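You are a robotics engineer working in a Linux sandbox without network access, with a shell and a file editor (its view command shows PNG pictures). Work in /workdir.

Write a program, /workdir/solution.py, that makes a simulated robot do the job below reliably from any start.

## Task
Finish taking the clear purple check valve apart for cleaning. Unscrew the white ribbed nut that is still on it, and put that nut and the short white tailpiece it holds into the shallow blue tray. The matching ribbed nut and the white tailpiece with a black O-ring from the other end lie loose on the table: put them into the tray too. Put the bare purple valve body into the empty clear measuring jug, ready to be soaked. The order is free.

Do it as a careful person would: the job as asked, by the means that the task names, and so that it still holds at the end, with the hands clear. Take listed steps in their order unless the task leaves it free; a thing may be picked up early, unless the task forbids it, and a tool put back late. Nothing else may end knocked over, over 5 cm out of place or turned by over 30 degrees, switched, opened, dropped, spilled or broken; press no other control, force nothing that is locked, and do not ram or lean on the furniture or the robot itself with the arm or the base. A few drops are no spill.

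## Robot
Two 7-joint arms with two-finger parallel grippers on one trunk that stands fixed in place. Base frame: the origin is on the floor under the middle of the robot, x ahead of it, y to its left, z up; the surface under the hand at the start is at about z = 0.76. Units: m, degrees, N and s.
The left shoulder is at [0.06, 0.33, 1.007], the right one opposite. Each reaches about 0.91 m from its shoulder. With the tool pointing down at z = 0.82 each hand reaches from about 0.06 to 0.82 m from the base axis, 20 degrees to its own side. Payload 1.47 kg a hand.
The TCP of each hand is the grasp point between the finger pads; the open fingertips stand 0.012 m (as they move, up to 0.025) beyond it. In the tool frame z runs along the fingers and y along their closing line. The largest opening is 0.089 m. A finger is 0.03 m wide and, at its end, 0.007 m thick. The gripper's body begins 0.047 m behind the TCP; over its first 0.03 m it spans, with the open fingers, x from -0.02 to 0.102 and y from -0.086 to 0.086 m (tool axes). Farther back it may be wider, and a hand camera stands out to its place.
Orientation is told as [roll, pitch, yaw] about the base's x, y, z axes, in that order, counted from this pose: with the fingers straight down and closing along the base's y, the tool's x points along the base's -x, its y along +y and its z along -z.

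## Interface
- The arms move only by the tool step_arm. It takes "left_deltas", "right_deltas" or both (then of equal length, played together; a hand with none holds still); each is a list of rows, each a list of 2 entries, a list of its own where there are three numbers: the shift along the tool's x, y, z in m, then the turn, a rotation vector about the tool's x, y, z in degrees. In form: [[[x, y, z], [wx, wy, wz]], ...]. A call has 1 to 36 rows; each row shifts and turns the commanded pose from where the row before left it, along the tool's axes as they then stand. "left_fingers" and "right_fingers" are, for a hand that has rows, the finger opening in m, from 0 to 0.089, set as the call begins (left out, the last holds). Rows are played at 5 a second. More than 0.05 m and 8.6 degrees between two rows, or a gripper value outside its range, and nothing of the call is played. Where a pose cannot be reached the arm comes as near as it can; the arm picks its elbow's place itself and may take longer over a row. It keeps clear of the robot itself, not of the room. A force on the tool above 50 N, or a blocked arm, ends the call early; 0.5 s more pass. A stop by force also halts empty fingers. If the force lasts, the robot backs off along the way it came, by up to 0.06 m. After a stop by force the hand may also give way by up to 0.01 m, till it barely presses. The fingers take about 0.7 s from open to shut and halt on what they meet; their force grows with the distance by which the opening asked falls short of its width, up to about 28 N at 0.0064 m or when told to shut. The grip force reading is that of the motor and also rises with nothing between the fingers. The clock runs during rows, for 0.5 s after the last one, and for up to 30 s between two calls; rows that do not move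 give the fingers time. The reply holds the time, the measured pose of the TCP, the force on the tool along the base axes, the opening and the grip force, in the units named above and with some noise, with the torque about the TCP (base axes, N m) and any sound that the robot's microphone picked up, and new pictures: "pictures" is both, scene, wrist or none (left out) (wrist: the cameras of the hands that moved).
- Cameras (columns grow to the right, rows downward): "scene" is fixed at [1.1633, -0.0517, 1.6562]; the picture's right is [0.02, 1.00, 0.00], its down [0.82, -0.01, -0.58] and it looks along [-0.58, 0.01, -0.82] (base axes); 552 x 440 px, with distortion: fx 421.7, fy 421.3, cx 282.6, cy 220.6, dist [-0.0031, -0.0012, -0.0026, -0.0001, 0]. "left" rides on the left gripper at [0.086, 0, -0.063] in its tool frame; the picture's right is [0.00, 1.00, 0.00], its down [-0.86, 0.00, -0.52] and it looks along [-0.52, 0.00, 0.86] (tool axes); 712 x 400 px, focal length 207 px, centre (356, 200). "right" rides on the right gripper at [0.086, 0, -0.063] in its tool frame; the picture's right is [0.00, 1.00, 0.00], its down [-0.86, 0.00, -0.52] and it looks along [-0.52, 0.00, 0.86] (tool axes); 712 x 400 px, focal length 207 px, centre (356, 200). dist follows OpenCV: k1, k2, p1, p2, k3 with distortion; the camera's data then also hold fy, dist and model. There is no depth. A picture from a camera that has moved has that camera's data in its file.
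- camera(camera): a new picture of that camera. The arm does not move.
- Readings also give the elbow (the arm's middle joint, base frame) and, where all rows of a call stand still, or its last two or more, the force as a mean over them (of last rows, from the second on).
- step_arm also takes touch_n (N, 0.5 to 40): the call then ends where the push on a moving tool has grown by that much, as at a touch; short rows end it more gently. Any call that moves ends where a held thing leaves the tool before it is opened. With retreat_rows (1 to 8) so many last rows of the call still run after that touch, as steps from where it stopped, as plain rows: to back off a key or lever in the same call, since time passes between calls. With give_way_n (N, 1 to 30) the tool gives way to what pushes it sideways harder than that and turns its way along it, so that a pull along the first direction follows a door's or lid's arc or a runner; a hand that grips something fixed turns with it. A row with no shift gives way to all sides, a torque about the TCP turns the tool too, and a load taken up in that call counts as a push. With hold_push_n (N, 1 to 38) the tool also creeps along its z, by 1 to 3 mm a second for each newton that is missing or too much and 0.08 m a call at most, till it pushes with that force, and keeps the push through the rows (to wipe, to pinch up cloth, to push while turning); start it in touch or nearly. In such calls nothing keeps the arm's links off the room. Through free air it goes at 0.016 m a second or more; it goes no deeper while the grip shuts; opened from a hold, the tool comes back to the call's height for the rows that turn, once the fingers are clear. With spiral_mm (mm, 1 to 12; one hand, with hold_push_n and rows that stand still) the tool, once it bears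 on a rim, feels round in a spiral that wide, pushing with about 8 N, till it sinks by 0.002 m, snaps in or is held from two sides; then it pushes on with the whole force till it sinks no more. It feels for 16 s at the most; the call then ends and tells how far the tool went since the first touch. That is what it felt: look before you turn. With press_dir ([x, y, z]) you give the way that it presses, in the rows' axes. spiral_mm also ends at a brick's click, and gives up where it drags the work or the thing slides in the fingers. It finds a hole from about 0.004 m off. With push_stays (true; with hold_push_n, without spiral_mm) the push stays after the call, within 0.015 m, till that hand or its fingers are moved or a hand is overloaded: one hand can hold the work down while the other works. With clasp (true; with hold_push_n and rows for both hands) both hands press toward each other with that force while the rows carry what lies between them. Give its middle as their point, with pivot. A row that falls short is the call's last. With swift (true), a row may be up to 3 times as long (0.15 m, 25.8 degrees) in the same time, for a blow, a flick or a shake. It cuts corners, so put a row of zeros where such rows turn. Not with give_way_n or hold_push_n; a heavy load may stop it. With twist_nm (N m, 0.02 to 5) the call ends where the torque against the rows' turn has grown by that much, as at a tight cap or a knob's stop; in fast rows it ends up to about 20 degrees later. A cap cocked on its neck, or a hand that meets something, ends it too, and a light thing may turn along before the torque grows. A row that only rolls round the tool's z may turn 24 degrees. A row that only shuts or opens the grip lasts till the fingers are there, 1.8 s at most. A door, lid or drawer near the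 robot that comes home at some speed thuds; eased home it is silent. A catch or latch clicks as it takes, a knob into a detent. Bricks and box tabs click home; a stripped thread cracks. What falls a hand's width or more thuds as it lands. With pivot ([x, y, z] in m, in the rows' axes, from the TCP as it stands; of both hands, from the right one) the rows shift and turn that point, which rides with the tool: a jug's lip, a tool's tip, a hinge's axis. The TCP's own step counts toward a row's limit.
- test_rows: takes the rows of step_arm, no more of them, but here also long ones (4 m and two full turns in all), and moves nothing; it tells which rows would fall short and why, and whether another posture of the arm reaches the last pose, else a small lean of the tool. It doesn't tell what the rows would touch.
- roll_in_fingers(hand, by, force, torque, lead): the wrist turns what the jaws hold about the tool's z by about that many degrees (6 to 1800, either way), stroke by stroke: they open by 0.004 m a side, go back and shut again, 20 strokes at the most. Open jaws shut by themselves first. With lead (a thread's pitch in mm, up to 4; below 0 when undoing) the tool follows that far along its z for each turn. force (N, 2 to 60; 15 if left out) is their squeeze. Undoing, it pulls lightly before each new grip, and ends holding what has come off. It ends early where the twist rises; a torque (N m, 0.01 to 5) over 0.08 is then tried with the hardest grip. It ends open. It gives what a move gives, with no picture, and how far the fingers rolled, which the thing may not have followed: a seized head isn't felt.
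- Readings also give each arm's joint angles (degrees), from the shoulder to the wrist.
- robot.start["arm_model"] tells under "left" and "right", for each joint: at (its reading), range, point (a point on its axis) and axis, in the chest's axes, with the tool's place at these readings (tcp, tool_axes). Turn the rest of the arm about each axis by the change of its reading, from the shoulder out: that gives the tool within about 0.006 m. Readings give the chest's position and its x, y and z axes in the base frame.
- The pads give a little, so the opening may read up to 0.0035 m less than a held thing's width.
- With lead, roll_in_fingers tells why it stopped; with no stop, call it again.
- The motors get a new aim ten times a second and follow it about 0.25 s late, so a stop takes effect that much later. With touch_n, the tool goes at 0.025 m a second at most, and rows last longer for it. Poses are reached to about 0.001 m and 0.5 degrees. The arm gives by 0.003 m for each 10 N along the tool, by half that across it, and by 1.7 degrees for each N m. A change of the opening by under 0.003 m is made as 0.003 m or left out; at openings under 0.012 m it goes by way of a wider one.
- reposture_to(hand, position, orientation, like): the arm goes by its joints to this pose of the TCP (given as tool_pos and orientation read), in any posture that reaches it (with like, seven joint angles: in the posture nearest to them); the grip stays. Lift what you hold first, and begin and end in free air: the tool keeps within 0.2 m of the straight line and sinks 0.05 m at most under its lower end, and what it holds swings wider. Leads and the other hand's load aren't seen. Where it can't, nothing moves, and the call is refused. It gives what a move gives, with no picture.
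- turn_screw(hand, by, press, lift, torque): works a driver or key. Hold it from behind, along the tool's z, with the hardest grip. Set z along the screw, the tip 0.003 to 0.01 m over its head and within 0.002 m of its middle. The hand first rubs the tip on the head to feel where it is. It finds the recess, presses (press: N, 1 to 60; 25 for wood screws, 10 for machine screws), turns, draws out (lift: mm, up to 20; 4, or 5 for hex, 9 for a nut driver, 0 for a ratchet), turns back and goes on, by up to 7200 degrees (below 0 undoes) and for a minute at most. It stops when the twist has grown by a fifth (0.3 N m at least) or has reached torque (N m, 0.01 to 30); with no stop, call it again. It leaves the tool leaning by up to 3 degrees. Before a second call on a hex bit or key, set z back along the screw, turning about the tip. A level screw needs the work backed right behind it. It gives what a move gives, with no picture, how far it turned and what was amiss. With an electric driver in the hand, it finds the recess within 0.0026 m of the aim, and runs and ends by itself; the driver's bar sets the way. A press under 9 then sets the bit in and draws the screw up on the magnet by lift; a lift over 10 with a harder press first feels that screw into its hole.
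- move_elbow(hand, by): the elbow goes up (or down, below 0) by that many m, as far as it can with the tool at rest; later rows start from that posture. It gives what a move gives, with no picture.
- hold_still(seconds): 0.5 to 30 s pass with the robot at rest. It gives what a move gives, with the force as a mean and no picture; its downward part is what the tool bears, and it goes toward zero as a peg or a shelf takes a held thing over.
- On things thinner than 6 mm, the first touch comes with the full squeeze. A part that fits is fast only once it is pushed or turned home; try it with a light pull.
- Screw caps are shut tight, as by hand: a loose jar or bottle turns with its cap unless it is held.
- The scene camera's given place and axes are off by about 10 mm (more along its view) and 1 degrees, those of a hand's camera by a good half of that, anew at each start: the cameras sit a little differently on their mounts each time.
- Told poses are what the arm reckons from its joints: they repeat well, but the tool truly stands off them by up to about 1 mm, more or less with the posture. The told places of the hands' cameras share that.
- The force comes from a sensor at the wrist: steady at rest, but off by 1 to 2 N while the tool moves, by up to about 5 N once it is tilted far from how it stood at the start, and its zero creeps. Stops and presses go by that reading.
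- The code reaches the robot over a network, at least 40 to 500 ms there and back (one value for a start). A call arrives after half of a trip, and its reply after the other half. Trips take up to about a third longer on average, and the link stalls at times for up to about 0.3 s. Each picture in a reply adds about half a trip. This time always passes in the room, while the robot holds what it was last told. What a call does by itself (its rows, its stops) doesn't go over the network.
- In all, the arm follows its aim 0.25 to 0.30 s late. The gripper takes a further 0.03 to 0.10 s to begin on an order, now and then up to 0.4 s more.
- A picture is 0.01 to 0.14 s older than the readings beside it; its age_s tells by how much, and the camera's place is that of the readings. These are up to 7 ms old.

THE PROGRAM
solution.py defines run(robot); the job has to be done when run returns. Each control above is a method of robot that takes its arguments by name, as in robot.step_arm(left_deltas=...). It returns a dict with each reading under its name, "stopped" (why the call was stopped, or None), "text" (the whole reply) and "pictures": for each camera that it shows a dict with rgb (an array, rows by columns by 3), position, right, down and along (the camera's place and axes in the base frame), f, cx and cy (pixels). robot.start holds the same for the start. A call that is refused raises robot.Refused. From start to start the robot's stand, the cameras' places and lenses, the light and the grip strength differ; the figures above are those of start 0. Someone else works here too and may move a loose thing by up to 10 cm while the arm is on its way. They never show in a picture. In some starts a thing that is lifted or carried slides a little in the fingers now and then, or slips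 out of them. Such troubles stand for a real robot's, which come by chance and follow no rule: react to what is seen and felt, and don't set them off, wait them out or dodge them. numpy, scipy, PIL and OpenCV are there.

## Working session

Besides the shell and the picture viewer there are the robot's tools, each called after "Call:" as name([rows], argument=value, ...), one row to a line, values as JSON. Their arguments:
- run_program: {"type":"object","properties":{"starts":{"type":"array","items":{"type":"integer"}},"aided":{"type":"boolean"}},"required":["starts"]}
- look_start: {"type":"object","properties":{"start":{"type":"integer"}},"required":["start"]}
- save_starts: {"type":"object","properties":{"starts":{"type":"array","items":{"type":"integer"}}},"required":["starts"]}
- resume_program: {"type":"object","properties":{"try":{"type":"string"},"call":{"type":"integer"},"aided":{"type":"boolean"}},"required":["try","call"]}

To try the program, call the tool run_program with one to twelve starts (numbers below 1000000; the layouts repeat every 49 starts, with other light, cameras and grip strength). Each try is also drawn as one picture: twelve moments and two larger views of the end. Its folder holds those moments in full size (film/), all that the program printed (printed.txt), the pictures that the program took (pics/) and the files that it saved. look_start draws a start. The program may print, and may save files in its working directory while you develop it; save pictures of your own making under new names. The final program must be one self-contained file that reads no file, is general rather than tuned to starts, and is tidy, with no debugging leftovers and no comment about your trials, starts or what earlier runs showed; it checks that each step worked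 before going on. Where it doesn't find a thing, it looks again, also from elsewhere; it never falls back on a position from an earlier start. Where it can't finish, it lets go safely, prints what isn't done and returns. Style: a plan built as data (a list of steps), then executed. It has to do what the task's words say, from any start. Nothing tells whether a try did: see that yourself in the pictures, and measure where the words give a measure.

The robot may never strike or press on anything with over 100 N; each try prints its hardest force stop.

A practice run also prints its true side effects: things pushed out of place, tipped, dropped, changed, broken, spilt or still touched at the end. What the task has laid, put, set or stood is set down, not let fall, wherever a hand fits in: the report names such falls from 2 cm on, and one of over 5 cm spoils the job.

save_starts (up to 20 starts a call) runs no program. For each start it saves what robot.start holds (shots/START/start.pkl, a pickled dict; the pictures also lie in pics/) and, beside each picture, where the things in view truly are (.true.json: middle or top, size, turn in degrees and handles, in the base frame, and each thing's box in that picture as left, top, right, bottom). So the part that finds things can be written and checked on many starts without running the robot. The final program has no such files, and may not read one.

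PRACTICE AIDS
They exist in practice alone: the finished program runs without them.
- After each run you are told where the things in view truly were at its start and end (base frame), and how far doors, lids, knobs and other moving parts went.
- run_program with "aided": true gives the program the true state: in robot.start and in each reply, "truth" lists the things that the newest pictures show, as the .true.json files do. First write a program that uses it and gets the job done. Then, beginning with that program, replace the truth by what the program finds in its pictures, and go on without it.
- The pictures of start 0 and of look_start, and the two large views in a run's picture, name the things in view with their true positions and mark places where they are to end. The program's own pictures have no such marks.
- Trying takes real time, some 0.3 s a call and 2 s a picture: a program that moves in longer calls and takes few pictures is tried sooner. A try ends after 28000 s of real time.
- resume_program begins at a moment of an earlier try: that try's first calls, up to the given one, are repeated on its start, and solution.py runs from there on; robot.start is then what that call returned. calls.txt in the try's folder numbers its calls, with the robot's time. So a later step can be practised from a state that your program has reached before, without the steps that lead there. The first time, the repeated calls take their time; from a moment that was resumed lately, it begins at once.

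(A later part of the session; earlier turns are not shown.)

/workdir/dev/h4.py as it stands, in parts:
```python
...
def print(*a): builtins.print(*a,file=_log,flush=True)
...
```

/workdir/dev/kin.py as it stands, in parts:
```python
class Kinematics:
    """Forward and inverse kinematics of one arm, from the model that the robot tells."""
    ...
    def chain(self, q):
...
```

View /workdir/start0/pics/000_scene.png

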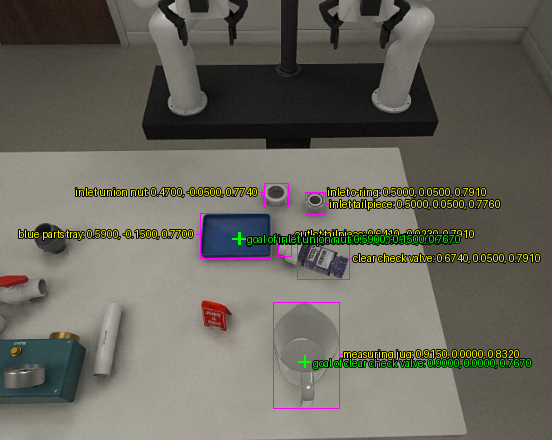

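```bash
cd /workdir/dev && cat vis.py data.py t7.py; cat ../runs/009_start1/log.txt | cut -c1-210 | head -120; ls ../runs/009_start1
```

```text
import glob
exec(''.join(open(f'/workdir/dev/{n}.py').read() for n in ('p1_basics','p2_shapes','p3_vision')))
import os
if os.path.exists('/workdir/dev/p4_find.py'): exec(open('/workdir/dev/p4_find.py').read())
from data import *
np.set_printoptions(precision=2,suppress=True,linewidth=200)
def truth(r): return {t['name']:t for t in r['truth']}
def draw(view,things,sc=2,crop=True,pad=25):
    im=cv2.resize(view.rgb,None,fx=sc,fy=sc,interpolation=cv2.INTER_CUBIC); allp=[]
    for t in things:
        for e in edges_of(t,view):
            P=view.project(t.place(e.points)); allp.append(P)
            for p in P: cv2.circle(im,tuple(((p*sc-0.5)*16).astype(int).tolist()),8,(0,255,0) if e.kind!='bore' else (255,0,0),-1,shift=4)
    if crop and allp:
        P=np.vstack(allp); a=np.maximum((P.min(0)-pad)*sc,0).astype(int); b=np.maximum((P.max(0)+pad)*sc,a+10).astype(int); im=im[a[1]:b[1],a[0]:b[0]]
    return im
import pickle,glob,cv2,numpy as np
def shots(run,tag=None,cam=None):
    out=[]
    for f in sorted(glob.glob(f'/workdir/runs/{run}/shot*.pkl')):
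        r=pickle.load(open(f,'rb')); c=list(r['pictures'])[0]; r['cam']=c; r['pic']=r['pictures'][c]; r['file']=f
        if (tag is None or r.get('tag')==tag) and (cam is None or c==cam): out.append(r)
    return out
def save(ims,cols,sc=1.0,name='a'):
    H=max(i.shape[0] for i in ims);W=max(i.shape[1] for i in ims)
    ims=[cv2.copyMakeBorder(i if i.ndim==3 else cv2.cvtColor(i,cv2.COLOR_GRAY2RGB),0,H-i.shape[0],0,W-i.shape[1],0) for i in ims]
    while len(ims)%cols: ims.append(ims[0]*0)
    im=np.vstack([np.hstack(ims[i:i+cols]) for i in range(0,len(ims),cols)])
    if sc!=1: im=cv2.resize(im,None,fx=sc,fy=sc,interpolation=cv2.INTER_AREA if sc<1 else cv2.INTER_CUBIC)
    cv2.imwrite(f'/workdir/pics/{name}.png',im[:,:,::-1])
from vis import *
M=pickle.load(open('mounts_true.pkl','rb')); ims=[]
for i in range(6):
    for tag in('over standing','over outlet tailpiece','standing body','near standing body','nut off','after'):
        r=shots(f'009_start{i}',tag)[-1 if tag=='after' else 0]; c=r['cam']; m,t=M[i,c]; v=View(r['pic'],t,m); T=truth(r); C=np.array(T['clear check valve']['centre'])
        s=f"{i} {tag[:14]:14s}"
        for sh in(VALVE,CAPPED,BODY):
            f=fit(Thing.along(sh,C+[0.003,-0.003,0],UP),[v],SLIDE,(8,5,3,2))
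            s+=f" | {((f.p-C)*1000)[:2].round(1).tolist()} {f.score:.2f}"
        f=find_valve(v,[VALVE,CAPPED,BODY],C,0.3)
        s+=' => '+('-' if f is None else f"{f.shape.name} {f.upright} {((f.p-C)*1000)[:2].round(1).tolist()} {f.score:.2f}")
        if tag=='over standing':
            N=np.array(T['outlet union nut']['centre']); f=fit(Thing.along(VALVE,C,UP),[v],ANY_WAY[:5]*[[1],[1],[0.05],[0.1],[0.1]],(8,5,3,2)); s+=f" nut {((f.p+f.axis*0.061-N)*1000).round(1).tolist()}"
            ims.append(draw(v,[f],4))
        print(s)
save(ims,6)
go t 2.6 left [0.3494, 0.3502, 1.0999] [0.1, 0.2, 60.0] F [-0.1, 0.0, 0.0] T [0.0, -0.01, 0.0] w 0.0887 0.1 [30, -39, -22, 126, -13, 91, -107] 
go t 6.7 right [0.4698, -0.0002, 0.9039] [0.0, -0.1, -90.1] F [-0.4, -0.6, 0.2] T [0.07, -0.04, -0.01] w 0.0887 0.1 [57, 15, -19, 109, 6, 56, -55] 
go t 8.6 right [0.47, 0.0006, 0.8347] [0.0, -0.1, -90.0] F [-0.1, 0.1, 0.1] T [-0.02, -0.01, 0.0] w 0.0887 0.0 [58, 21, -20, 113, 10, 46, -58] 
go t 10.7 right [0.4693, -0.0002, 0.7855] [0.0, -0.2, -90.0] F [0.0, 0.0, 0.2] T [0.0, 0.0, 0.0] w 0.0887 0.1 [56, 26, -18, 115, 12, 40, -59] 
grip t 12.8 right [0.4693, -0.0005, 0.7863] [0.0, -0.1, -90.0] F [-0.1, 0.0, 0.2] T [0.0, 0.0, 0.01] w 0.0612 27.7 [56, 26, -18, 115, 12, 40, -59] 
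go t 14.5 right [0.4702, -0.0001, 0.8537] [0.0, -0.1, -90.0] F [-0.1, 0.1, 0.0] T [0.0, -0.01, 0.0] w 0.0612 28.3 [57, 19, -19, 112, 8, 49, -57] 
   MOVED inlet union nut [0.47, 0.0, 0.774] -> [0.471, 0.0, 0.842] -90.0 0
   INHAND inlet union nut [0.0001 0.0008 0.0117] tilt 0 w 0.0612
go t 18.5 right [0.5696, -0.0767, 0.8633] [0.2, 0.0, -0.3] F [-0.2, 0.1, -0.3] T [-0.01, -0.02, 0.0] w 0.0612 28.2 [35, 25, -10, 101, 5, 53, -157] 
   MOVED inlet union nut [0.471, 0.0, 0.842] -> [0.57, -0.077, 0.852] 0.0 0
   INHAND inlet union nut [-0.0004 -0.0003  0.0113] tilt 0 w 0.0612
go t 20.7 right [0.5688, -0.0772, 0.8018] [0.2, 0.0, -0.3] F [0.0, 0.0, 0.2] T [0.01, 0.0, 0.01] w 0.0612 27.9 [34, 30, -8, 104, 6, 45, -157] 
go t 23.0 right [0.5685, -0.0764, 0.7904] [0.2, 0.0, -0.2] F [-0.1, 0.1, 0.7] T [-0.01, -0.02, 0.0] w 0.0612 27.3 [34, 31, -8, 104, 6, 44, -157] STOP
     ["stopped in row 7 (right hand): the force on the tool changed by as much as was asked; the commanded pose now lies on the row's line, as far along as the tool got"]
grip t 24.4 right [0.5685, -0.0764, 0.7903] [0.2, 0.1, -0.3] F [0.0, -0.1, 0.3] T [0.01, 0.0, 0.0] w 0.0692 0.0 [34, 31, -8, 104, 6, 44, -157] 
go t 26.3 right [0.5684, -0.0771, 0.8899] [0.2, 0.0, -0.2] F [-0.1, -0.2, 0.0] T [0.02, -0.02, 0.0] w 0.0692 0.0 [33, 22, -8, 100, 4, 57, -156] 
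   MOVED inlet union nut [0.57, -0.077, 0.852] -> [0.568, -0.077, 0.778] 0.0 0
go t 30.9 right [0.4999, 0.0993, 0.905] [-0.2, -0.1, -89.8] F [0.1, -0.2, 0.4] T [0.03, 0.01, 0.0] w 0.0887 0.1 [57, 32, -17, 84, 10, 65, -51] 
go t 32.8 right [0.5006, 0.1006, 0.8374] [-0.1, 0.0, -89.6] F [0.1, 0.0, 0.7] T [0.0, 0.01, -0.01] w 0.0887 0.1 [58, 37, -17, 88, 12, 56, -53] 
go t 34.6 right [0.4996, 0.1006, 0.8018] [-0.1, 0.0, -89.6] F [-0.1, 0.0, 0.5] T [-0.01, -0.02, -0.01] w 0.0887 0.1 [57, 39, -16, 89, 13, 52, -54] 
grip t 36.7 right [0.4993, 0.1003, 0.8015] [-0.1, 0.0, -89.6] F [-0.1, 0.0, 0.5] T [0.0, -0.02, 0.0] w 0.0491 27.6 [57, 39, -16, 90, 13, 52, -54] 
go t 38.2 right [0.5006, 0.0993, 0.8558] [-0.2, 0.0, -89.6] F [0.0, 0.2, -0.1] T [-0.03, 0.0, 0.0] w 0.0491 28.0 [57, 35, -16, 87, 11, 58, -53] 
   MOVED inlet tailpiece [0.5, 0.1, 0.776] -> [0.5, 0.1, 0.83] -90.0 0
   MOVED inlet o-ring [0.5, 0.1, 0.791] -> [0.5, 0.1, 0.845] -90.0 0
   INHAND inlet tailpiece [ 0.0007 -0.0005  0.0258] tilt 0 w 0.0491
go t 41.1 right [0.6182, -0.047, 0.8644] [0.0, -0.2, -45.4] F [-0.1, -0.3, -0.2] T [0.04, -0.02, 0.0] w 0.0491 27.4 [35, 36, -12, 83, 7, 60, -112] 
   MOVED inlet tailpiece [0.5, 0.1, 0.83] -> [0.618, -0.047, 0.839] -46.0 0
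   MOVED inlet o-ring [0.5, 0.1, 0.845] -> [0.618, -0.047, 0.854] -46.0 0
   INHAND inlet tailpiece [ 0.0002 -0.0001  0.0254] tilt 0 w 0.0491
go t 43.2 right [0.6192, -0.0474, 0.8175] [0.0, -0.1, -45.3] F [0.0, -0.1, 0.0] T [0.0, 0.01, 0.0] w 0.0491 27.7 [35, 40, -10, 86, 8, 54, -112] 
go t 44.8 right [0.6196, -0.047, 0.8161] [-0.1, -0.1, -45.3] F [-0.1, -0.1, 0.5] T [-0.02, 0.02, 0.01] w 0.0491 27.5 [35, 40, -10, 85, 8, 54, -112] STOP
     ["stopped in row 3 (right hand): the force on the tool changed by as much as was asked; the commanded pose now lies on the row's line, as far along as the tool got"]
grip t 46.1 right [0.6196, -0.047, 0.8161] [-0.1, -0.1, -45.3] F [0.0, 0.1, 0.3] T [-0.01, 0.0, 0.0] w 0.0571 0.0 [35, 40, -10, 85, 8, 54, -112] 
go t 48.1 right [0.6183, -0.0475, 0.9053] [0.1, -0.2, -45.2] F [0.0, 0.2, -0.5] T [-0.02, 0.0, 0.0] w 0.0571 0.1 [34, 33, -10, 80, 6, 65, -111] 
   MOVED inlet tailpiece [0.618, -0.047, 0.839] -> [0.621, -0.046, 0.78] -48.0 0
   MOVED inlet o-ring [0.618, -0.047, 0.854] -> [0.621, -0.046, 0.795] -48.0 0
go t 52.5 right [0.3505, -0.2489, 1.0506] [0.1, -0.1, -120.1] F [0.1, 0.3, 0.0] T [-0.04, 0.01, 0.0] w 0.0887 0.0 [32, -36, -12, 134, -7, 81, -36] 
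go t 56.5 left [0.674, 0.0995, 0.943] [-0.1, 0.1, 65.7] F [0.3, -0.1, -0.5] T [0.02, 0.03, -0.01] w 0.0887 0.2 [31, 41, -17, 64, 11, 76, -99] 
go t 59.4 left [0.6775, 0.1072, 0.8594] [-0.1, 0.1, 65.7] F [0.3, -0.3, -0.3] T [0.04, 0.05, -0.01] w 0.0887 0.1 [32, 44, -18, 72, 14, 65, -101] 
go t 61.8 left [0.6772, 0.1078, 0.7953] [0.2, -0.2, 65.7] F [0.1, -0.1, -0.3] T [0.02, 0.02, 0.0] w 0.0887 0.0 [31, 49, -16, 75, 14, 57, -102] 
grip t 63.9 left [0.6772, 0.1078, 0.7954] [0.2, -0.2, 65.7] F [0.4, -0.4, -0.2] T [0.04, 0.03, 0.0] w 0.0604 28.1 [31, 49, -17, 75, 14, 57, -102] 
go t 65.6 left [0.6768, 0.1078, 0.8701] [0.3, -0.4, 65.7] F [0.2, 0.0, -2.8] T [0.08, 0.01, 0.0] w 0.0604 27.6 [31, 43, -17, 71, 12, 66, -100] 
   MOVED clear check valve [0.674, 0.1, 0.791] -> [0.674, 0.099, 0.866] -24.0 90
   MOVED outlet tailpiece [0.641, 0.027, 0.791] -> [0.641, 0.027, 0.866] 156.0 90
   MOVED outlet union nut [0.649, 0.044, 0.791] -> [0.649, 0.043, 0.866] -24.0 90
   INHAND clear check valve [ 0.0092 -0.0011  0.004 ] tilt 90 w 0.0604
go t 70.3 left [0.5006, 0.099, 0.8713] [-144.7, 89.7, -54.3] F [0.9, -0.3, -2.1] T [0.1, 0.05, -0.09] w 0.0604 27.6 [-5, 33, 3, 123, 87, 89, -157] 
   MOVED clear check valve [0.674, 0.099, 0.866] -> [0.5, 0.094, 0.88] 1.0 1
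   MOVED outlet tailpiece [0.641, 0.027, 0.866] -> [0.5, 0.094, 0.96] -179.0 179
   MOVED outlet union nut [0.649, 0.043, 0.866] -> [0.5, 0.094, 0.941] 1.0 1
   INHAND clear check valve [0.0087 0.0006 0.005 ] tilt 1 w 0.0604
go t 72.3 left [0.5007, 0.1054, 0.8266] [-115.9, 89.9, -25.5] F [0.8, -0.1, -2.3] T [0.07, 0.05, -0.08] w 0.0604 28.1 [-4, 40, 1, 120, 86, 90, -161] 
go t 74.3 left [0.5009, 0.1046, 0.8146] [-73.4, 89.9, 16.9] F [1.4, -0.7, -0.6] T [0.15, 0.05, -0.11] w 0.0604 27.8 [-4, 42, 1, 119, 86, 89, -162] STOP
     ["stopped in row 6 (left hand): the force on the tool changed by as much as was asked; the commanded pose now lies on the row's line, as far along as the tool got"]
   MOVED clear check valve [0.5, 0.094, 0.88] -> [0.501, 0.099, 0.824] 1.0 0
   MOVED outlet tailpiece [0.5, 0.094, 0.96] -> [0.501, 0.099, 0.903] -179.0 180
   MOVED outlet union nut [0.5, 0.094, 0.941] -> [0.501, 0.099, 0.885] 1.0 0
   INHAND clear check valve [ 0.0094 -0.0001  0.0056] tilt 0 w 0.0604
go t 78.0 right [0.5007, 0.0993, 0.9849] [0.2, -0.1, -179.9] F [-0.2, 0.1, -0.2] T [-0.01, -0.03, -0.01] w 0.0887 0.1 [40, 29, 4, 74, -2, 76, 45] 
go t 82.7 right [0.501, 0.0991, 0.9852] [0.1, -0.2, 59.8] F [-0.1, -0.1, 0.4] T [0.01, -0.01, 0.0] w 0.0887 0.0 [53, 29, -13, 74, 6, 76, 160] 
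go t 84.6 right [0.5003, 0.0983, 0.8912] [0.1, -0.2, 59.9] F [-0.2, 0.1, 0.5] T [-0.02, -0.04, -0.01] w 0.0801 0.0 [55, 32, -15, 86, 9, 62, 158] 
grip t 86.7 right [0.5004, 0.0992, 0.8917] [0.2, -0.2, 59.9] F [1.2, 0.6, 0.2] T [0.0, 0.13, 0.08] w 0.0615 28.1 [55, 32, -15, 85, 9, 62, 158] 
break t 89.0 right [0.5003, 0.0987, 0.892] [0.1, -0.3, 89.2] F [0.2, 0.3, 1.9] T [-0.07, 0.12, -0.26] w 0.0612 27.7 [51, 32, -9, 85, 6, 62, 131] 
stroke t 92.7 right [0.4999, 0.0988, 0.8941] [0.2, -0.4, 10.0] F [-0.7, -1.9, 1.0] T [0.43, -0.08, -0.06] w 0.0612 27.8 [15, 37, 39, 85, -24, 65, -131] 
grip t 94.0 right [0.4999, 0.0987, 0.8938] [0.3, -0.3, 9.9] F [-0.1, 0.1, 0.1] T [-0.01, -0.01, 0.0] w 0.0751 0.0 [15, 37, 39, 85, -24, 65, -131] 
back t 98.3 right [0.4995, 0.0983, 0.8939] [-0.2, -0.4, 69.6] F [0.0, 0.0, 0.0] T [-0.01, 0.01, -0.01] w 0.0751 0.1 [54, 31, -12, 86, 7, 62, 150] 
grip t 100.4 right [0.4998, 0.0982, 0.8939] [-0.3, -0.3, 69.6] F [1.2, -1.5, 0.2] T [0.43, 0.18, 0.01] w 0.0615 27.6 [54, 31, -12, 86, 7, 62, 150] 
stroke t 104.4 right [0.5001, 0.0981, 0.8965] [0.4, -0.4, 9.6] F [0.9, 0.9, -1.1] T [0.06, -0.05, -0.04] w 0.0612 27.9 [14, 37, 39, 85, -24, 65, -130] 
grip t 105.7 right [0.5003, 0.0982, 0.8964] [0.2, 0.1, 9.5] F [0.2, 0.3, 0.1] T [-0.04, 0.02, 0.0] w 0.0751 0.1 [15, 37, 39, 84, -24, 66, -131] 
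back t 109.5 right [0.5001, 0.0978, 0.8967] [-0.3, -0.2, 69.8] F [0.2, -0.1, 0.3] T [0.01, 0.02, 0.0] w 0.0751 0.1 [53, 31, -12, 86, 6, 62, 150] 
grip t 111.6 right [0.5003, 0.0978, 0.8969] [-0.3, -0.2, 69.9] F [0.1, -0.9, 0.4] T [0.13, 0.03, 0.01] w 0.0612 27.8 [53, 31, -12, 86, 6, 62, 150] 
stroke t 115.5 right [0.5001, 0.0986, 0.8995] [0.3, -0.3, 9.7] F [-0.6, -1.9, 0.6] T [0.36, -0.05, -0.07] w 0.0612 28.0 [14, 37, 39, 85, -25, 66, -130] 
grip t 116.8 right [0.5001, 0.0986, 0.8997] [0.3, -0.4, 9.6] F [-0.1, 0.2, 0.2] T [-0.03, -0.02, 0.0] w 0.0751 0.0 [14, 37, 39, 85, -25, 66, -130] 
back t 120.5 right [0.4999, 0.0982, 0.8999] [-0.1, -0.1, 69.7] F [0.0, 0.1, 0.4] T [-0.01, 0.0, 0.0] w 0.0751 0.1 [53, 31, -11, 85, 6, 63, 150] 
grip t 122.6 right [0.5003, 0.0982, 0.8996] [-0.2, -0.2, 69.9] F [0.1, 0.1, 0.1] T [-0.01, -0.04, -0.03] w 0.0612 27.4 [53, 31, -11, 85, 6, 63, 150] 
stroke t 126.5 right [0.5, 0.098, 0.9024] [0.4, -0.3, 9.6] F [0.8, 0.5, -1.0] T [0.06, -0.02, -0.07] w 0.0612 27.4 [14, 37, 40, 84, -24, 66, -131] 
grip t 127.8 right [0.5, 0.098, 0.9024] [0.4, -0.3, 9.8] F [0.0, 0.2, 0.1] T [-0.02, 0.0, 0.0] w 0.0751 0.0 [14, 37, 40, 84, -24, 66, -131] 
back t 131.3 right [0.5004, 0.0976, 0.9027] [0.0, -0.2, 69.5] F [0.1, -0.1, 0.1] T [0.01, 0.01, 0.01] w 0.0751 0.1 [52, 31, -11, 85, 6, 63, 150] 
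grip t 133.4 right [0.5003, 0.098, 0.903] [0.0, -0.2, 69.8] F [0.2, 0.3, 0.1] T [0.03, 0.01, -0.03] w 0.0612 27.8 [52, 31, -11, 85, 6, 64, 150] 
stroke t 137.2 right [0.5001, 0.098, 0.9058] [0.2, 0.1, 9.9] F [0.2, 0.0, -0.1] T [0.0, 0.03, 0.01] w 0.0612 27.7 [16, 36, 38, 84, -23, 67, -132] 
move t 139.8 right [0.4998, 0.0979, 0.9209] [0.2, 0.1, 9.7] F [0.1, 0.0, -0.2] T [0.0, 0.0, 0.0] w 0.0612 27.4 [16, 35, 38, 82, -22, 69, -132] 
go t 141.7 right [0.4991, 0.0984, 0.9664] [0.2, 0.1, 9.7] F [0.1, 0.0, -0.4] T [0.0, 0.01, 0.0] w 0.0612 27.6 [16, 34, 39, 77, -21, 75, -133] 
   MOVED outlet union nut [0.5, 0.099, 0.885] -> [0.5, 0.098, 0.958] 69.0 0
   INHAND outlet union nut [-0.0008 -0.0006  0.0084] tilt 0 w 0.0612
go t 145.5 right [0.6116, -0.1232, 0.8648] [0.5, -0.3, -20.0] F [-0.1, 0.1, 0.2] T [-0.01, -0.01, 0.0] w 0.0612 28.0 [-3, 31, 29, 95, -17, 56, -128] 
   MOVED outlet union nut [0.5, 0.098, 0.958] -> [0.612, -0.124, 0.856] 40.0 1
   INHAND outlet union nut [-0.0006 -0.0007  0.0088] tilt 1 w 0.0612
go t 147.7 right [0.6105, -0.1223, 0.7981] [0.0, -0.1, -20.0] F [0.0, 0.1, -0.1] T [-0.01, -0.01, 0.0] w 0.0612 27.9 [-2, 37, 26, 98, -21, 49, -125] 
go t 149.8 right [0.6113, -0.1228, 0.7866] [0.0, -0.1, -20.0] F [0.1, 0.3, 0.2] T [-0.03, 0.0, -0.01] w 0.0612 27.7 [-1, 38, 26, 98, -21, 48, -125] STOP
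     ["stopped in row 6 (right hand): the force on the tool changed by as much as was asked; the commanded pose now lies on the row's line, as far along as the tool got"]
grip t 151.1 right [0.6114, -0.1228, 0.7867] [0.0, -0.1, -20.0] F [0.4, 0.3, 0.1] T [-0.04, 0.03, 0.01] w 0.0692 0.0 [-1, 38, 26, 97, -21, 48, -125] 
go t 153.2 right [0.6097, -0.1226, 0.8877] [0.1, -0.1, -20.0] F [0.1, 0.1, 0.1] T [-0.02, 0.01, -0.01] w 0.0692 0.0 [-4, 29, 30, 94, -16, 60, -128] 
   MOVED outlet union nut [0.612, -0.124, 0.856] -> [0.612, -0.123, 0.778] 40.0 0
go t 155.8 right [0.6095, -0.1225, 0.9892] [0.1, -0.1, -20.0] F [-0.1, 0.0, -0.1] T [-0.01, -0.02, 0.0] w 0.0692 0.1 [-4, 25, 32, 83, -13, 74, -130] 
go t 158.7 right [0.5011, 0.0972, 0.9883] [0.1, -0.2, -90.2] F [-0.1, 0.2, -0.1] T [-0.05, -0.02, -0.01] w 0.0692 0.0 [26, 30, 25, 74, -13, 77, -38] 
go t 160.8 right [0.4991, 0.0988, 0.9316] [0.1, -0.1, -90.1] F [-0.2, -0.3, 0.3] T [0.04, -0.04, -0.01] w 0.0692 0.0 [25, 31, 25, 82, -14, 69, -37] 
grip t 162.9 right [0.4992, 0.0988, 0.9309] [0.1, 0.0, -90.1] F [0.4, 0.8, 0.4] T [-0.06, 0.03, 0.0] w 0.042 27.8 [25, 32, 25, 82, -14, 69, -37] 
go t 164.5 right [0.5002, 0.0979, 0.9741] [0.1, -0.1, -90.1] F [-0.1, 0.1, -0.2] T [-0.01, -0.02, -0.01] w 0.042 28.5 [26, 30, 25, 76, -13, 75, -38] 
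   MOVED outlet tailpiece [0.5, 0.098, 0.904] -> [0.501, 0.098, 0.947] 130.0 179
   INHAND outlet tailpiece [0.0001 0.0008 0.0271] tilt 179 w 0.042
go t 167.5 right [0.5612, -0.1522, 0.8635] [0.2, -0.1, -44.9] F [-0.2, 0.3, 0.4] T [-0.02, -0.02, 0.0] w 0.042 27.8 [-4, 20, 26, 111, -11, 50, -107] 
   MOVED outlet tailpiece [0.501, 0.098, 0.947] -> [0.562, -0.153, 0.837] 175.0 179
   INHAND outlet tailpiece [-0.0011 -0.0001  0.0265] tilt 179 w 0.042
go t 169.6 right [0.562, -0.1525, 0.819] [0.2, -0.2, -45.1] F [0.3, 0.2, 0.0] T [-0.04, 0.04, 0.0] w 0.042 27.7 [-3, 24, 24, 112, -14, 45, -105] 
go t 171.8 right [0.5622, -0.1527, 0.809] [0.2, -0.2, -45.1] F [0.3, 0.2, 1.0] T [-0.01, 0.01, -0.01] w 0.042 27.2 [-3, 25, 24, 113, -15, 43, -105] STOP
     ["stopped in row 7 (right hand): the force on the tool changed by as much as was asked; the commanded pose now lies on the row's line, as far along as the tool got"]
grip t 173.0 right [0.5622, -0.1527, 0.809] [0.2, -0.2, -45.1] F [0.3, 0.2, 0.3] T [-0.04, 0.03, 0.0] w 0.0479 0.1 [-3, 25, 24, 113, -15, 43, -105] 
go t 175.0 right [0.5613, -0.1525, 0.907] [0.3, -0.2, -45.1] F [0.0, 0.2, 0.3] T [-0.03, 0.0, 0.0] w 0.0479 0.0 [-5, 16, 27, 108, -9, 56, -109] 
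   MOVED outlet tailpiece [0.562, -0.153, 0.837] -> [0.562, -0.153, 0.78] 174.0 180
   MOVED outlet union nut [0.612, -0.123, 0.778] -> [0.616, -0.12, 0.778] 39.0 0
go t 178.6 right [0.3507, -0.3006, 1.0507] [-0.2, -0.2, -120.0] F [0.0, 0.2, 0.1] T [-0.04, 0.02, 0.0] w 0.0887 0.0 [-17, -38, 16, 135, 10, 82, -65] 
grip t 180.1 left [0.5009, 0.1044, 0.8154] [-107.7, 89.2, -18.5] F [0.6, -0.1, 0.2] T [0.08, 0.06, -0.08] w 0.0884 0.0 [-4, 42, 1, 118, 85, 90, -162] 
go t 181.6 left [0.5012, 0.165, 0.815] [-100.5, 89.3, -11.2] F [0.5, -0.3, 0.0] T [0.04, 0.06, -0.06] w 0.0884 0.0 [-9, 43, -1, 116, 79, 95, -161] 
go t 184.4 left [0.4819, 0.1563, 0.9325] [0.0, 55.1, 109.7] F [0.7, 0.2, -0.1] T [-0.01, 0.1, -0.04] w 0.0884 0.1 [4, -7, 0, 144, 79, 49, -124] 
go t 186.6 left [0.5009, 0.1009, 0.8923] [0.1, 55.1, 109.9] F [0.2, 0.0, -0.1] T [0.01, 0.05, 0.02] w 0.0884 0.1 [8, 2, 5, 139, 90, 42, -131] 
grip t 189.2 left [0.5006, 0.1013, 0.8924] [0.1, 55.1, 109.9] F [0.3, -0.1, -0.2] T [0.0, 0.06, -0.01] w 0.0517 28.1 [8, 2, 5, 139, 90, 42, -131] 
go t 190.7 left [0.5012, 0.1023, 0.9424] [0.1, 55.1, 109.9] F [0.5, -0.1, -1.8] T [0.02, 0.07, -0.02] w 0.0517 27.5 [8, -4, 5, 139, 83, 43, -121] 
   MOVED clear check valve [0.502, 0.099, 0.823] -> [0.502, 0.1, 0.873] 6.0 0
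   MOVED valve flap [0.502, 0.1, 0.806] -> [0.502, 0.1, 0.856] None None
   INHAND clear check valve [-0.0555 -0.      0.0417] tilt 0 w 0.0517
calls.txt
film
film.png
log.txt
pics
printed.txt
shot01_scene.pkl
shot02_right.pkl
shot03_right.pkl
shot04_right.pkl
shot05_right.pkl
shot06_right.pkl
shot07_scene.pkl
shot08_right.pkl
shot09_right.pkl
shot10_right.pkl
shot11_right.pkl
shot12_right.pkl
shot13_left.pkl
shot14_left.pkl
shot15_left.pkl
shot16_left.pkl
shot17_left.pkl
shot18_right.pkl
shot19_left.pkl
shot20_right.pkl
shot21_right.pkl
shot22_right.pkl
shot23_left.pkl
shot24_right.pkl
shot25_right.pkl
shot26_right.pkl
shot27_right.pkl
shot28_left.pkl
shot29_left.pkl
shot30_left.pkl
shot31_scene.pkl
shot32_left.pkl
shot33_left.pkl
shot34_left.pkl
shot35_left.pkl
shot36_scene.pkl
shot37_left.pkl
shot38_left.pkl
solution.py
```

```bash
cd /workdir/dev && for i in 0 1 2 3 4 5; do echo == $i; tail -22 ../runs/009_start$i/log.txt | grep -v flap | cut -c1-170 | grep -E "STOP|check valve \[.*->|jug|grip|INHAND" | tail -7; done; cat e5.py | sed -n 60,100p
```

```text
== 0
   MOVED clear check valve [0.88, 0.008, 0.98] -> [0.881, 0.008, 0.86] 53.0 2
   INHAND clear check valve [-0.0552 -0.0007  0.0438] tilt 2 w 0.0516
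go t 171.6 left [0.8772, 0.0085, 0.9072] [-0.3, 55.0, 157.9] F [3.8, 0.5, 0.4] T [0.01, 0.36, -0.23] w 0.0516 26.6 [26, 68, -7, 47, 18, 9, -12] STOP
   MOVED clear check valve [0.881, 0.008, 0.86] -> [0.881, 0.007, 0.837] 53.0 1
   INHAND clear check valve [-0.0552  0.0002  0.0436] tilt 1 w 0.0516
grip t 173.0 left [0.8772, 0.0082, 0.9076] [-0.4, 55.1, 157.9] F [3.7, 0.0, 1.2] T [-0.02, 0.37, -0.23] w 0.0616 0.1 [26, 68, -7, 47, 18, 9, -12] 
   MOVED clear check valve [0.881, 0.007, 0.837] -> [0.883, 0.009, 0.827] 56.0 0
== 1
   INHAND clear check valve [-0.0541  0.0005  0.0416] tilt 0 w 0.0517
go t 206.0 left [0.8902, 0.0537, 0.897] [0.3, 55.1, 161.7] F [0.8, -1.0, 0.4] T [0.05, 0.13, 0.08] w 0.0517 27.6 [24, 68, -9, 49, 26, 8, -16] STOP
   MOVED clear check valve [0.893, 0.052, 0.862] -> [0.893, 0.052, 0.828] 58.0 0
   INHAND clear check valve [-0.0548  0.0005  0.0421] tilt 0 w 0.0517
grip t 208.3 left [0.8907, 0.0542, 0.8981] [0.2, 55.2, 161.6] F [1.9, 0.0, 2.7] T [0.09, 0.12, 0.06] w 0.0588 0.0 [24, 68, -10, 49, 26, 8, -16] 
   MOVED clear check valve [0.893, 0.052, 0.828] -> [0.882, 0.055, 0.827] 60.0 0
   MOVED measuring jug [0.913, 0.052, 0.833] -> [0.902, 0.055, 0.832] 4.0 0
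== 2
   MOVED clear check valve [0.853, -0.001, 0.981] -> [0.853, -0.002, 0.861] 55.0 0
   INHAND clear check valve [-0.0539  0.0005  0.0426] tilt 0 w 0.0517
   MOVED clear check valve [0.853, -0.002, 0.861] -> [0.854, -0.002, 0.828] 55.0 0
   INHAND clear check valve [-0.0532 -0.0001  0.0418] tilt 0 w 0.0517
grip t 172.9 left [0.8509, -0.0001, 0.8965] [-0.2, 54.7, 157.3] F [1.0, 1.3, 2.9] T [-0.08, 0.09, -0.05] w 0.0616 0.1 [27, 62, -6, 60, 21, 3, -16] 
   MOVED clear check valve [0.854, -0.002, 0.828] -> [0.849, -0.001, 0.827] 55.0 0
   MOVED measuring jug [0.865, 0.0, 0.832] -> [0.86, 0.001, 0.832] 0.0 0
== 3
   MOVED clear check valve [0.852, 0.099, 0.98] -> [0.852, 0.099, 0.861] 61.0 0
   INHAND clear check valve [-0.0557  0.0008  0.0418] tilt 0 w 0.0517
   MOVED clear check valve [0.852, 0.099, 0.861] -> [0.852, 0.099, 0.828] 61.0 0
   INHAND clear check valve [-0.0551  0.0008  0.041 ] tilt 0 w 0.0517
grip t 195.3 left [0.8504, 0.1001, 0.8971] [-0.1, 55.1, 163.9] F [0.6, -0.6, 3.6] T [0.06, 0.09, 0.03] w 0.0612 0.1 [23, 54, -4, 72, 42, -3, -37] 
   MOVED clear check valve [0.852, 0.099, 0.828] -> [0.848, 0.1, 0.827] 61.0 0
   MOVED measuring jug [0.865, 0.1, 0.832] -> [0.86, 0.101, 0.832] 0.0 0
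== 4
   INHAND clear check valve [-0.0555 -0.0002  0.0433] tilt 0 w 0.0515
   MOVED clear check valve [0.853, 0.048, 0.979] -> [0.853, 0.049, 0.859] 41.0 1
   INHAND clear check valve [-0.0561 -0.      0.0433] tilt 1 w 0.0515
go t 208.7 left [0.8503, 0.0502, 0.898] [0.0, 55.0, 160.1] F [1.8, -0.4, -1.5] T [-0.06, -0.09, -0.05] w 0.0515 27.4 [22, 57, -1, 69, 20, -1, -18] STOP
   MOVED clear check valve [0.853, 0.049, 0.859] -> [0.853, 0.049, 0.828] 41.0 0
   INHAND clear check valve [-0.0557  0.0002  0.0426] tilt 0 w 0.0515
grip t 211.3 left [0.8503, 0.0502, 0.8979] [0.0, 55.0, 160.1] F [1.7, -0.2, -1.9] T [-0.04, -0.07, -0.06] w 0.0614 0.2 [22, 57, -1, 69, 20, -1, -18] 
== 5
   INHAND clear check valve [-0.0557  0.0007  0.0424] tilt 0 w 0.0515
go t 207.1 left [0.8768, 0.0098, 0.9061] [-0.6, 55.0, 158.3] F [-0.4, 0.6, 1.7] T [0.0, 0.02, -0.06] w 0.0515 27.7 [27, 68, -10, 48, 22, 9, -12] STOP
   MOVED clear check valve [0.879, 0.007, 0.86] -> [0.88, 0.009, 0.837] 56.0 1
   INHAND clear check valve [-0.0547  0.      0.0423] tilt 1 w 0.0515
grip t 209.7 left [0.8768, 0.0097, 0.9063] [-0.6, 55.1, 158.2] F [-0.6, 0.3, 1.5] T [-0.05, -0.01, -0.05] w 0.0614 0.0 [27, 68, -10, 48, 21, 9, -12] 
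   MOVED clear check valve [0.88, 0.009, 0.837] -> [0.879, 0.009, 0.827] 59.0 0
   MOVED measuring jug [0.912, 0.001, 0.832] -> [0.909, 0.005, 0.832] 0.0 0
```

```bash
cd /workdir/dev && cat > t8.py <<'E'
from vis import *
exec(open('kin.py').read())
st=pickle.load(open('/workdir/shots/0/start.pkl','rb'))
np.set_printoptions(precision=3)
K=Kinematics(st,'left')
for q in ([-4,42,1,119,86,89,-162],[31,49,-16,75,14,57,-102],[0,0,0,0,0,0,0]):
    p,R,P,A=K.chain(np.radians(q)); print(q,p,R[:,2]); print(np.c_[P,A,(P-p)@R])
print(st.keys()); print(st['text'][:1500])
E
python3 t8.py; ls ../runs/009_start1/film
```

```text
[-4, 42, 1, 119, 86, 89, -162] [0.503 0.107 0.812] [-0.004 -1.    -0.028]
[[ 0.06   0.33   1.007  0.     0.    -1.     0.196  0.44  -0.226]
 [ 0.06   0.33   1.007 -0.069  0.998  0.     0.196  0.44  -0.226]
 [ 0.256  0.344  1.225 -0.667 -0.046 -0.743  0.41   0.241 -0.246]
 [ 0.295  0.345  1.19  -0.056  0.998 -0.012  0.374  0.203 -0.247]
 [ 0.479  0.352  0.891 -0.326 -0.007  0.945  0.072  0.023 -0.247]
 [ 0.479  0.352  0.891 -0.945  0.013 -0.326  0.072  0.023 -0.247]
 [ 0.504  0.257  0.817  0.004  1.     0.028 -0.    -0.    -0.15 ]]
[31, 49, -16, 75, 14, 57, -102] [0.682 0.103 0.797] [ 0.017 -0.001 -1.   ]
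[[ 0.06   0.33   1.007  0.     0.    -1.     0.054  0.656 -0.22 ]
 [ 0.06   0.33   1.007  0.515  0.857  0.     0.054  0.656 -0.22 ]
 [ 0.25   0.216  1.199 -0.647  0.389 -0.656  0.076  0.433 -0.409]
 [ 0.286  0.211  1.161  0.34   0.917  0.208  0.066  0.399 -0.37 ]
 [ 0.603  0.12   1.043 -0.827  0.186  0.531  0.016  0.074 -0.247]
 [ 0.603  0.12   1.043  0.222  0.975  0.003  0.016  0.074 -0.247]
 [ 0.679  0.103  0.947 -0.017  0.001  1.    -0.    -0.    -0.15 ]]
[0, 0, 0, 0, 0, 0, 0] [-0.041  0.33   1.889] [-0. -0.  1.]
[[ 0.06   0.33   1.007  0.     0.    -1.    -0.101  0.    -0.882]
 [ 0.06   0.33   1.007  0.     1.     0.    -0.101  0.    -0.882]
 [ 0.06   0.33   1.3    0.    -0.    -1.    -0.101  0.    -0.589]
 [ 0.113  0.33   1.3    0.     1.     0.    -0.153 -0.    -0.589]
 [ 0.035  0.33   1.643  0.     0.    -1.    -0.076  0.    -0.247]
 [ 0.035  0.33   1.643  0.     1.     0.    -0.076  0.    -0.247]
 [-0.041  0.33   1.74   0.     0.    -1.    -0.    -0.    -0.15 ]]
dict_keys(['stopped', 'text', 't', 'left_tool_pos', 'left_orientation', 'left_ft_force', 'left_ft_torque', 'left_gripper_width', 'left_finger_force', 'left_joint angles', 'left_elbow', 'right_tool_pos', 'right_orientation', 'right_ft_force', 'right_ft_torque', 'right_gripper_width', 'right_finger_force', 'right_joint angles', 'right_elbow', 'chest position', 'chest axes', 'pictures', 'arm_model'])
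t: 0.0
left_tool_pos: [0.3715, 0.1233, 1.1561]
left_orientation: [0.2, 0.0, -0.1]
left_ft_force: [0.0, 0.0, 0.0]
left_ft_torque: [0.0, 0.0, 0.0]
left_gripper_width: 0.0888
left_finger_force: 0.0
left_joint angles: [46.5, -17.9, -10.0, 103.6, -3.2, 94.1, -143.4]
left_elbow: [0.0388, 0.366, 1.302]
right_tool_pos: [0.3451, -0.1846, 1.1503]
right_orientation: [0.0, 0.0, 0.0]
right_ft_force: [0.0, 0.0, 0.0]
right_ft_torque: [0.0, 0.0, 0.0]
right_gripper_width: 0.0888
right_finger_force: 0.1
right_joint angles: [69.2, -33.2, -27.2, 112.4, -14.6, 97.5, -136.1]
right_elbow: [0.039, -0.4519, 1.278]
chest position: [0.0001, -0.0, 1.007]
chest axes: [[1.0, -0.0002, 0.0], [0.0002, 1.0, 0.0], [0.0, 0.0, 1.0]]
00_0s.png
01_15s.png
02_27s.png
03_38s.png
04_57s.png
05_78s.png
06_98s.png
07_120s.png
08_145s.png
09_163s.png
10_192s.png
11_214s.png
```

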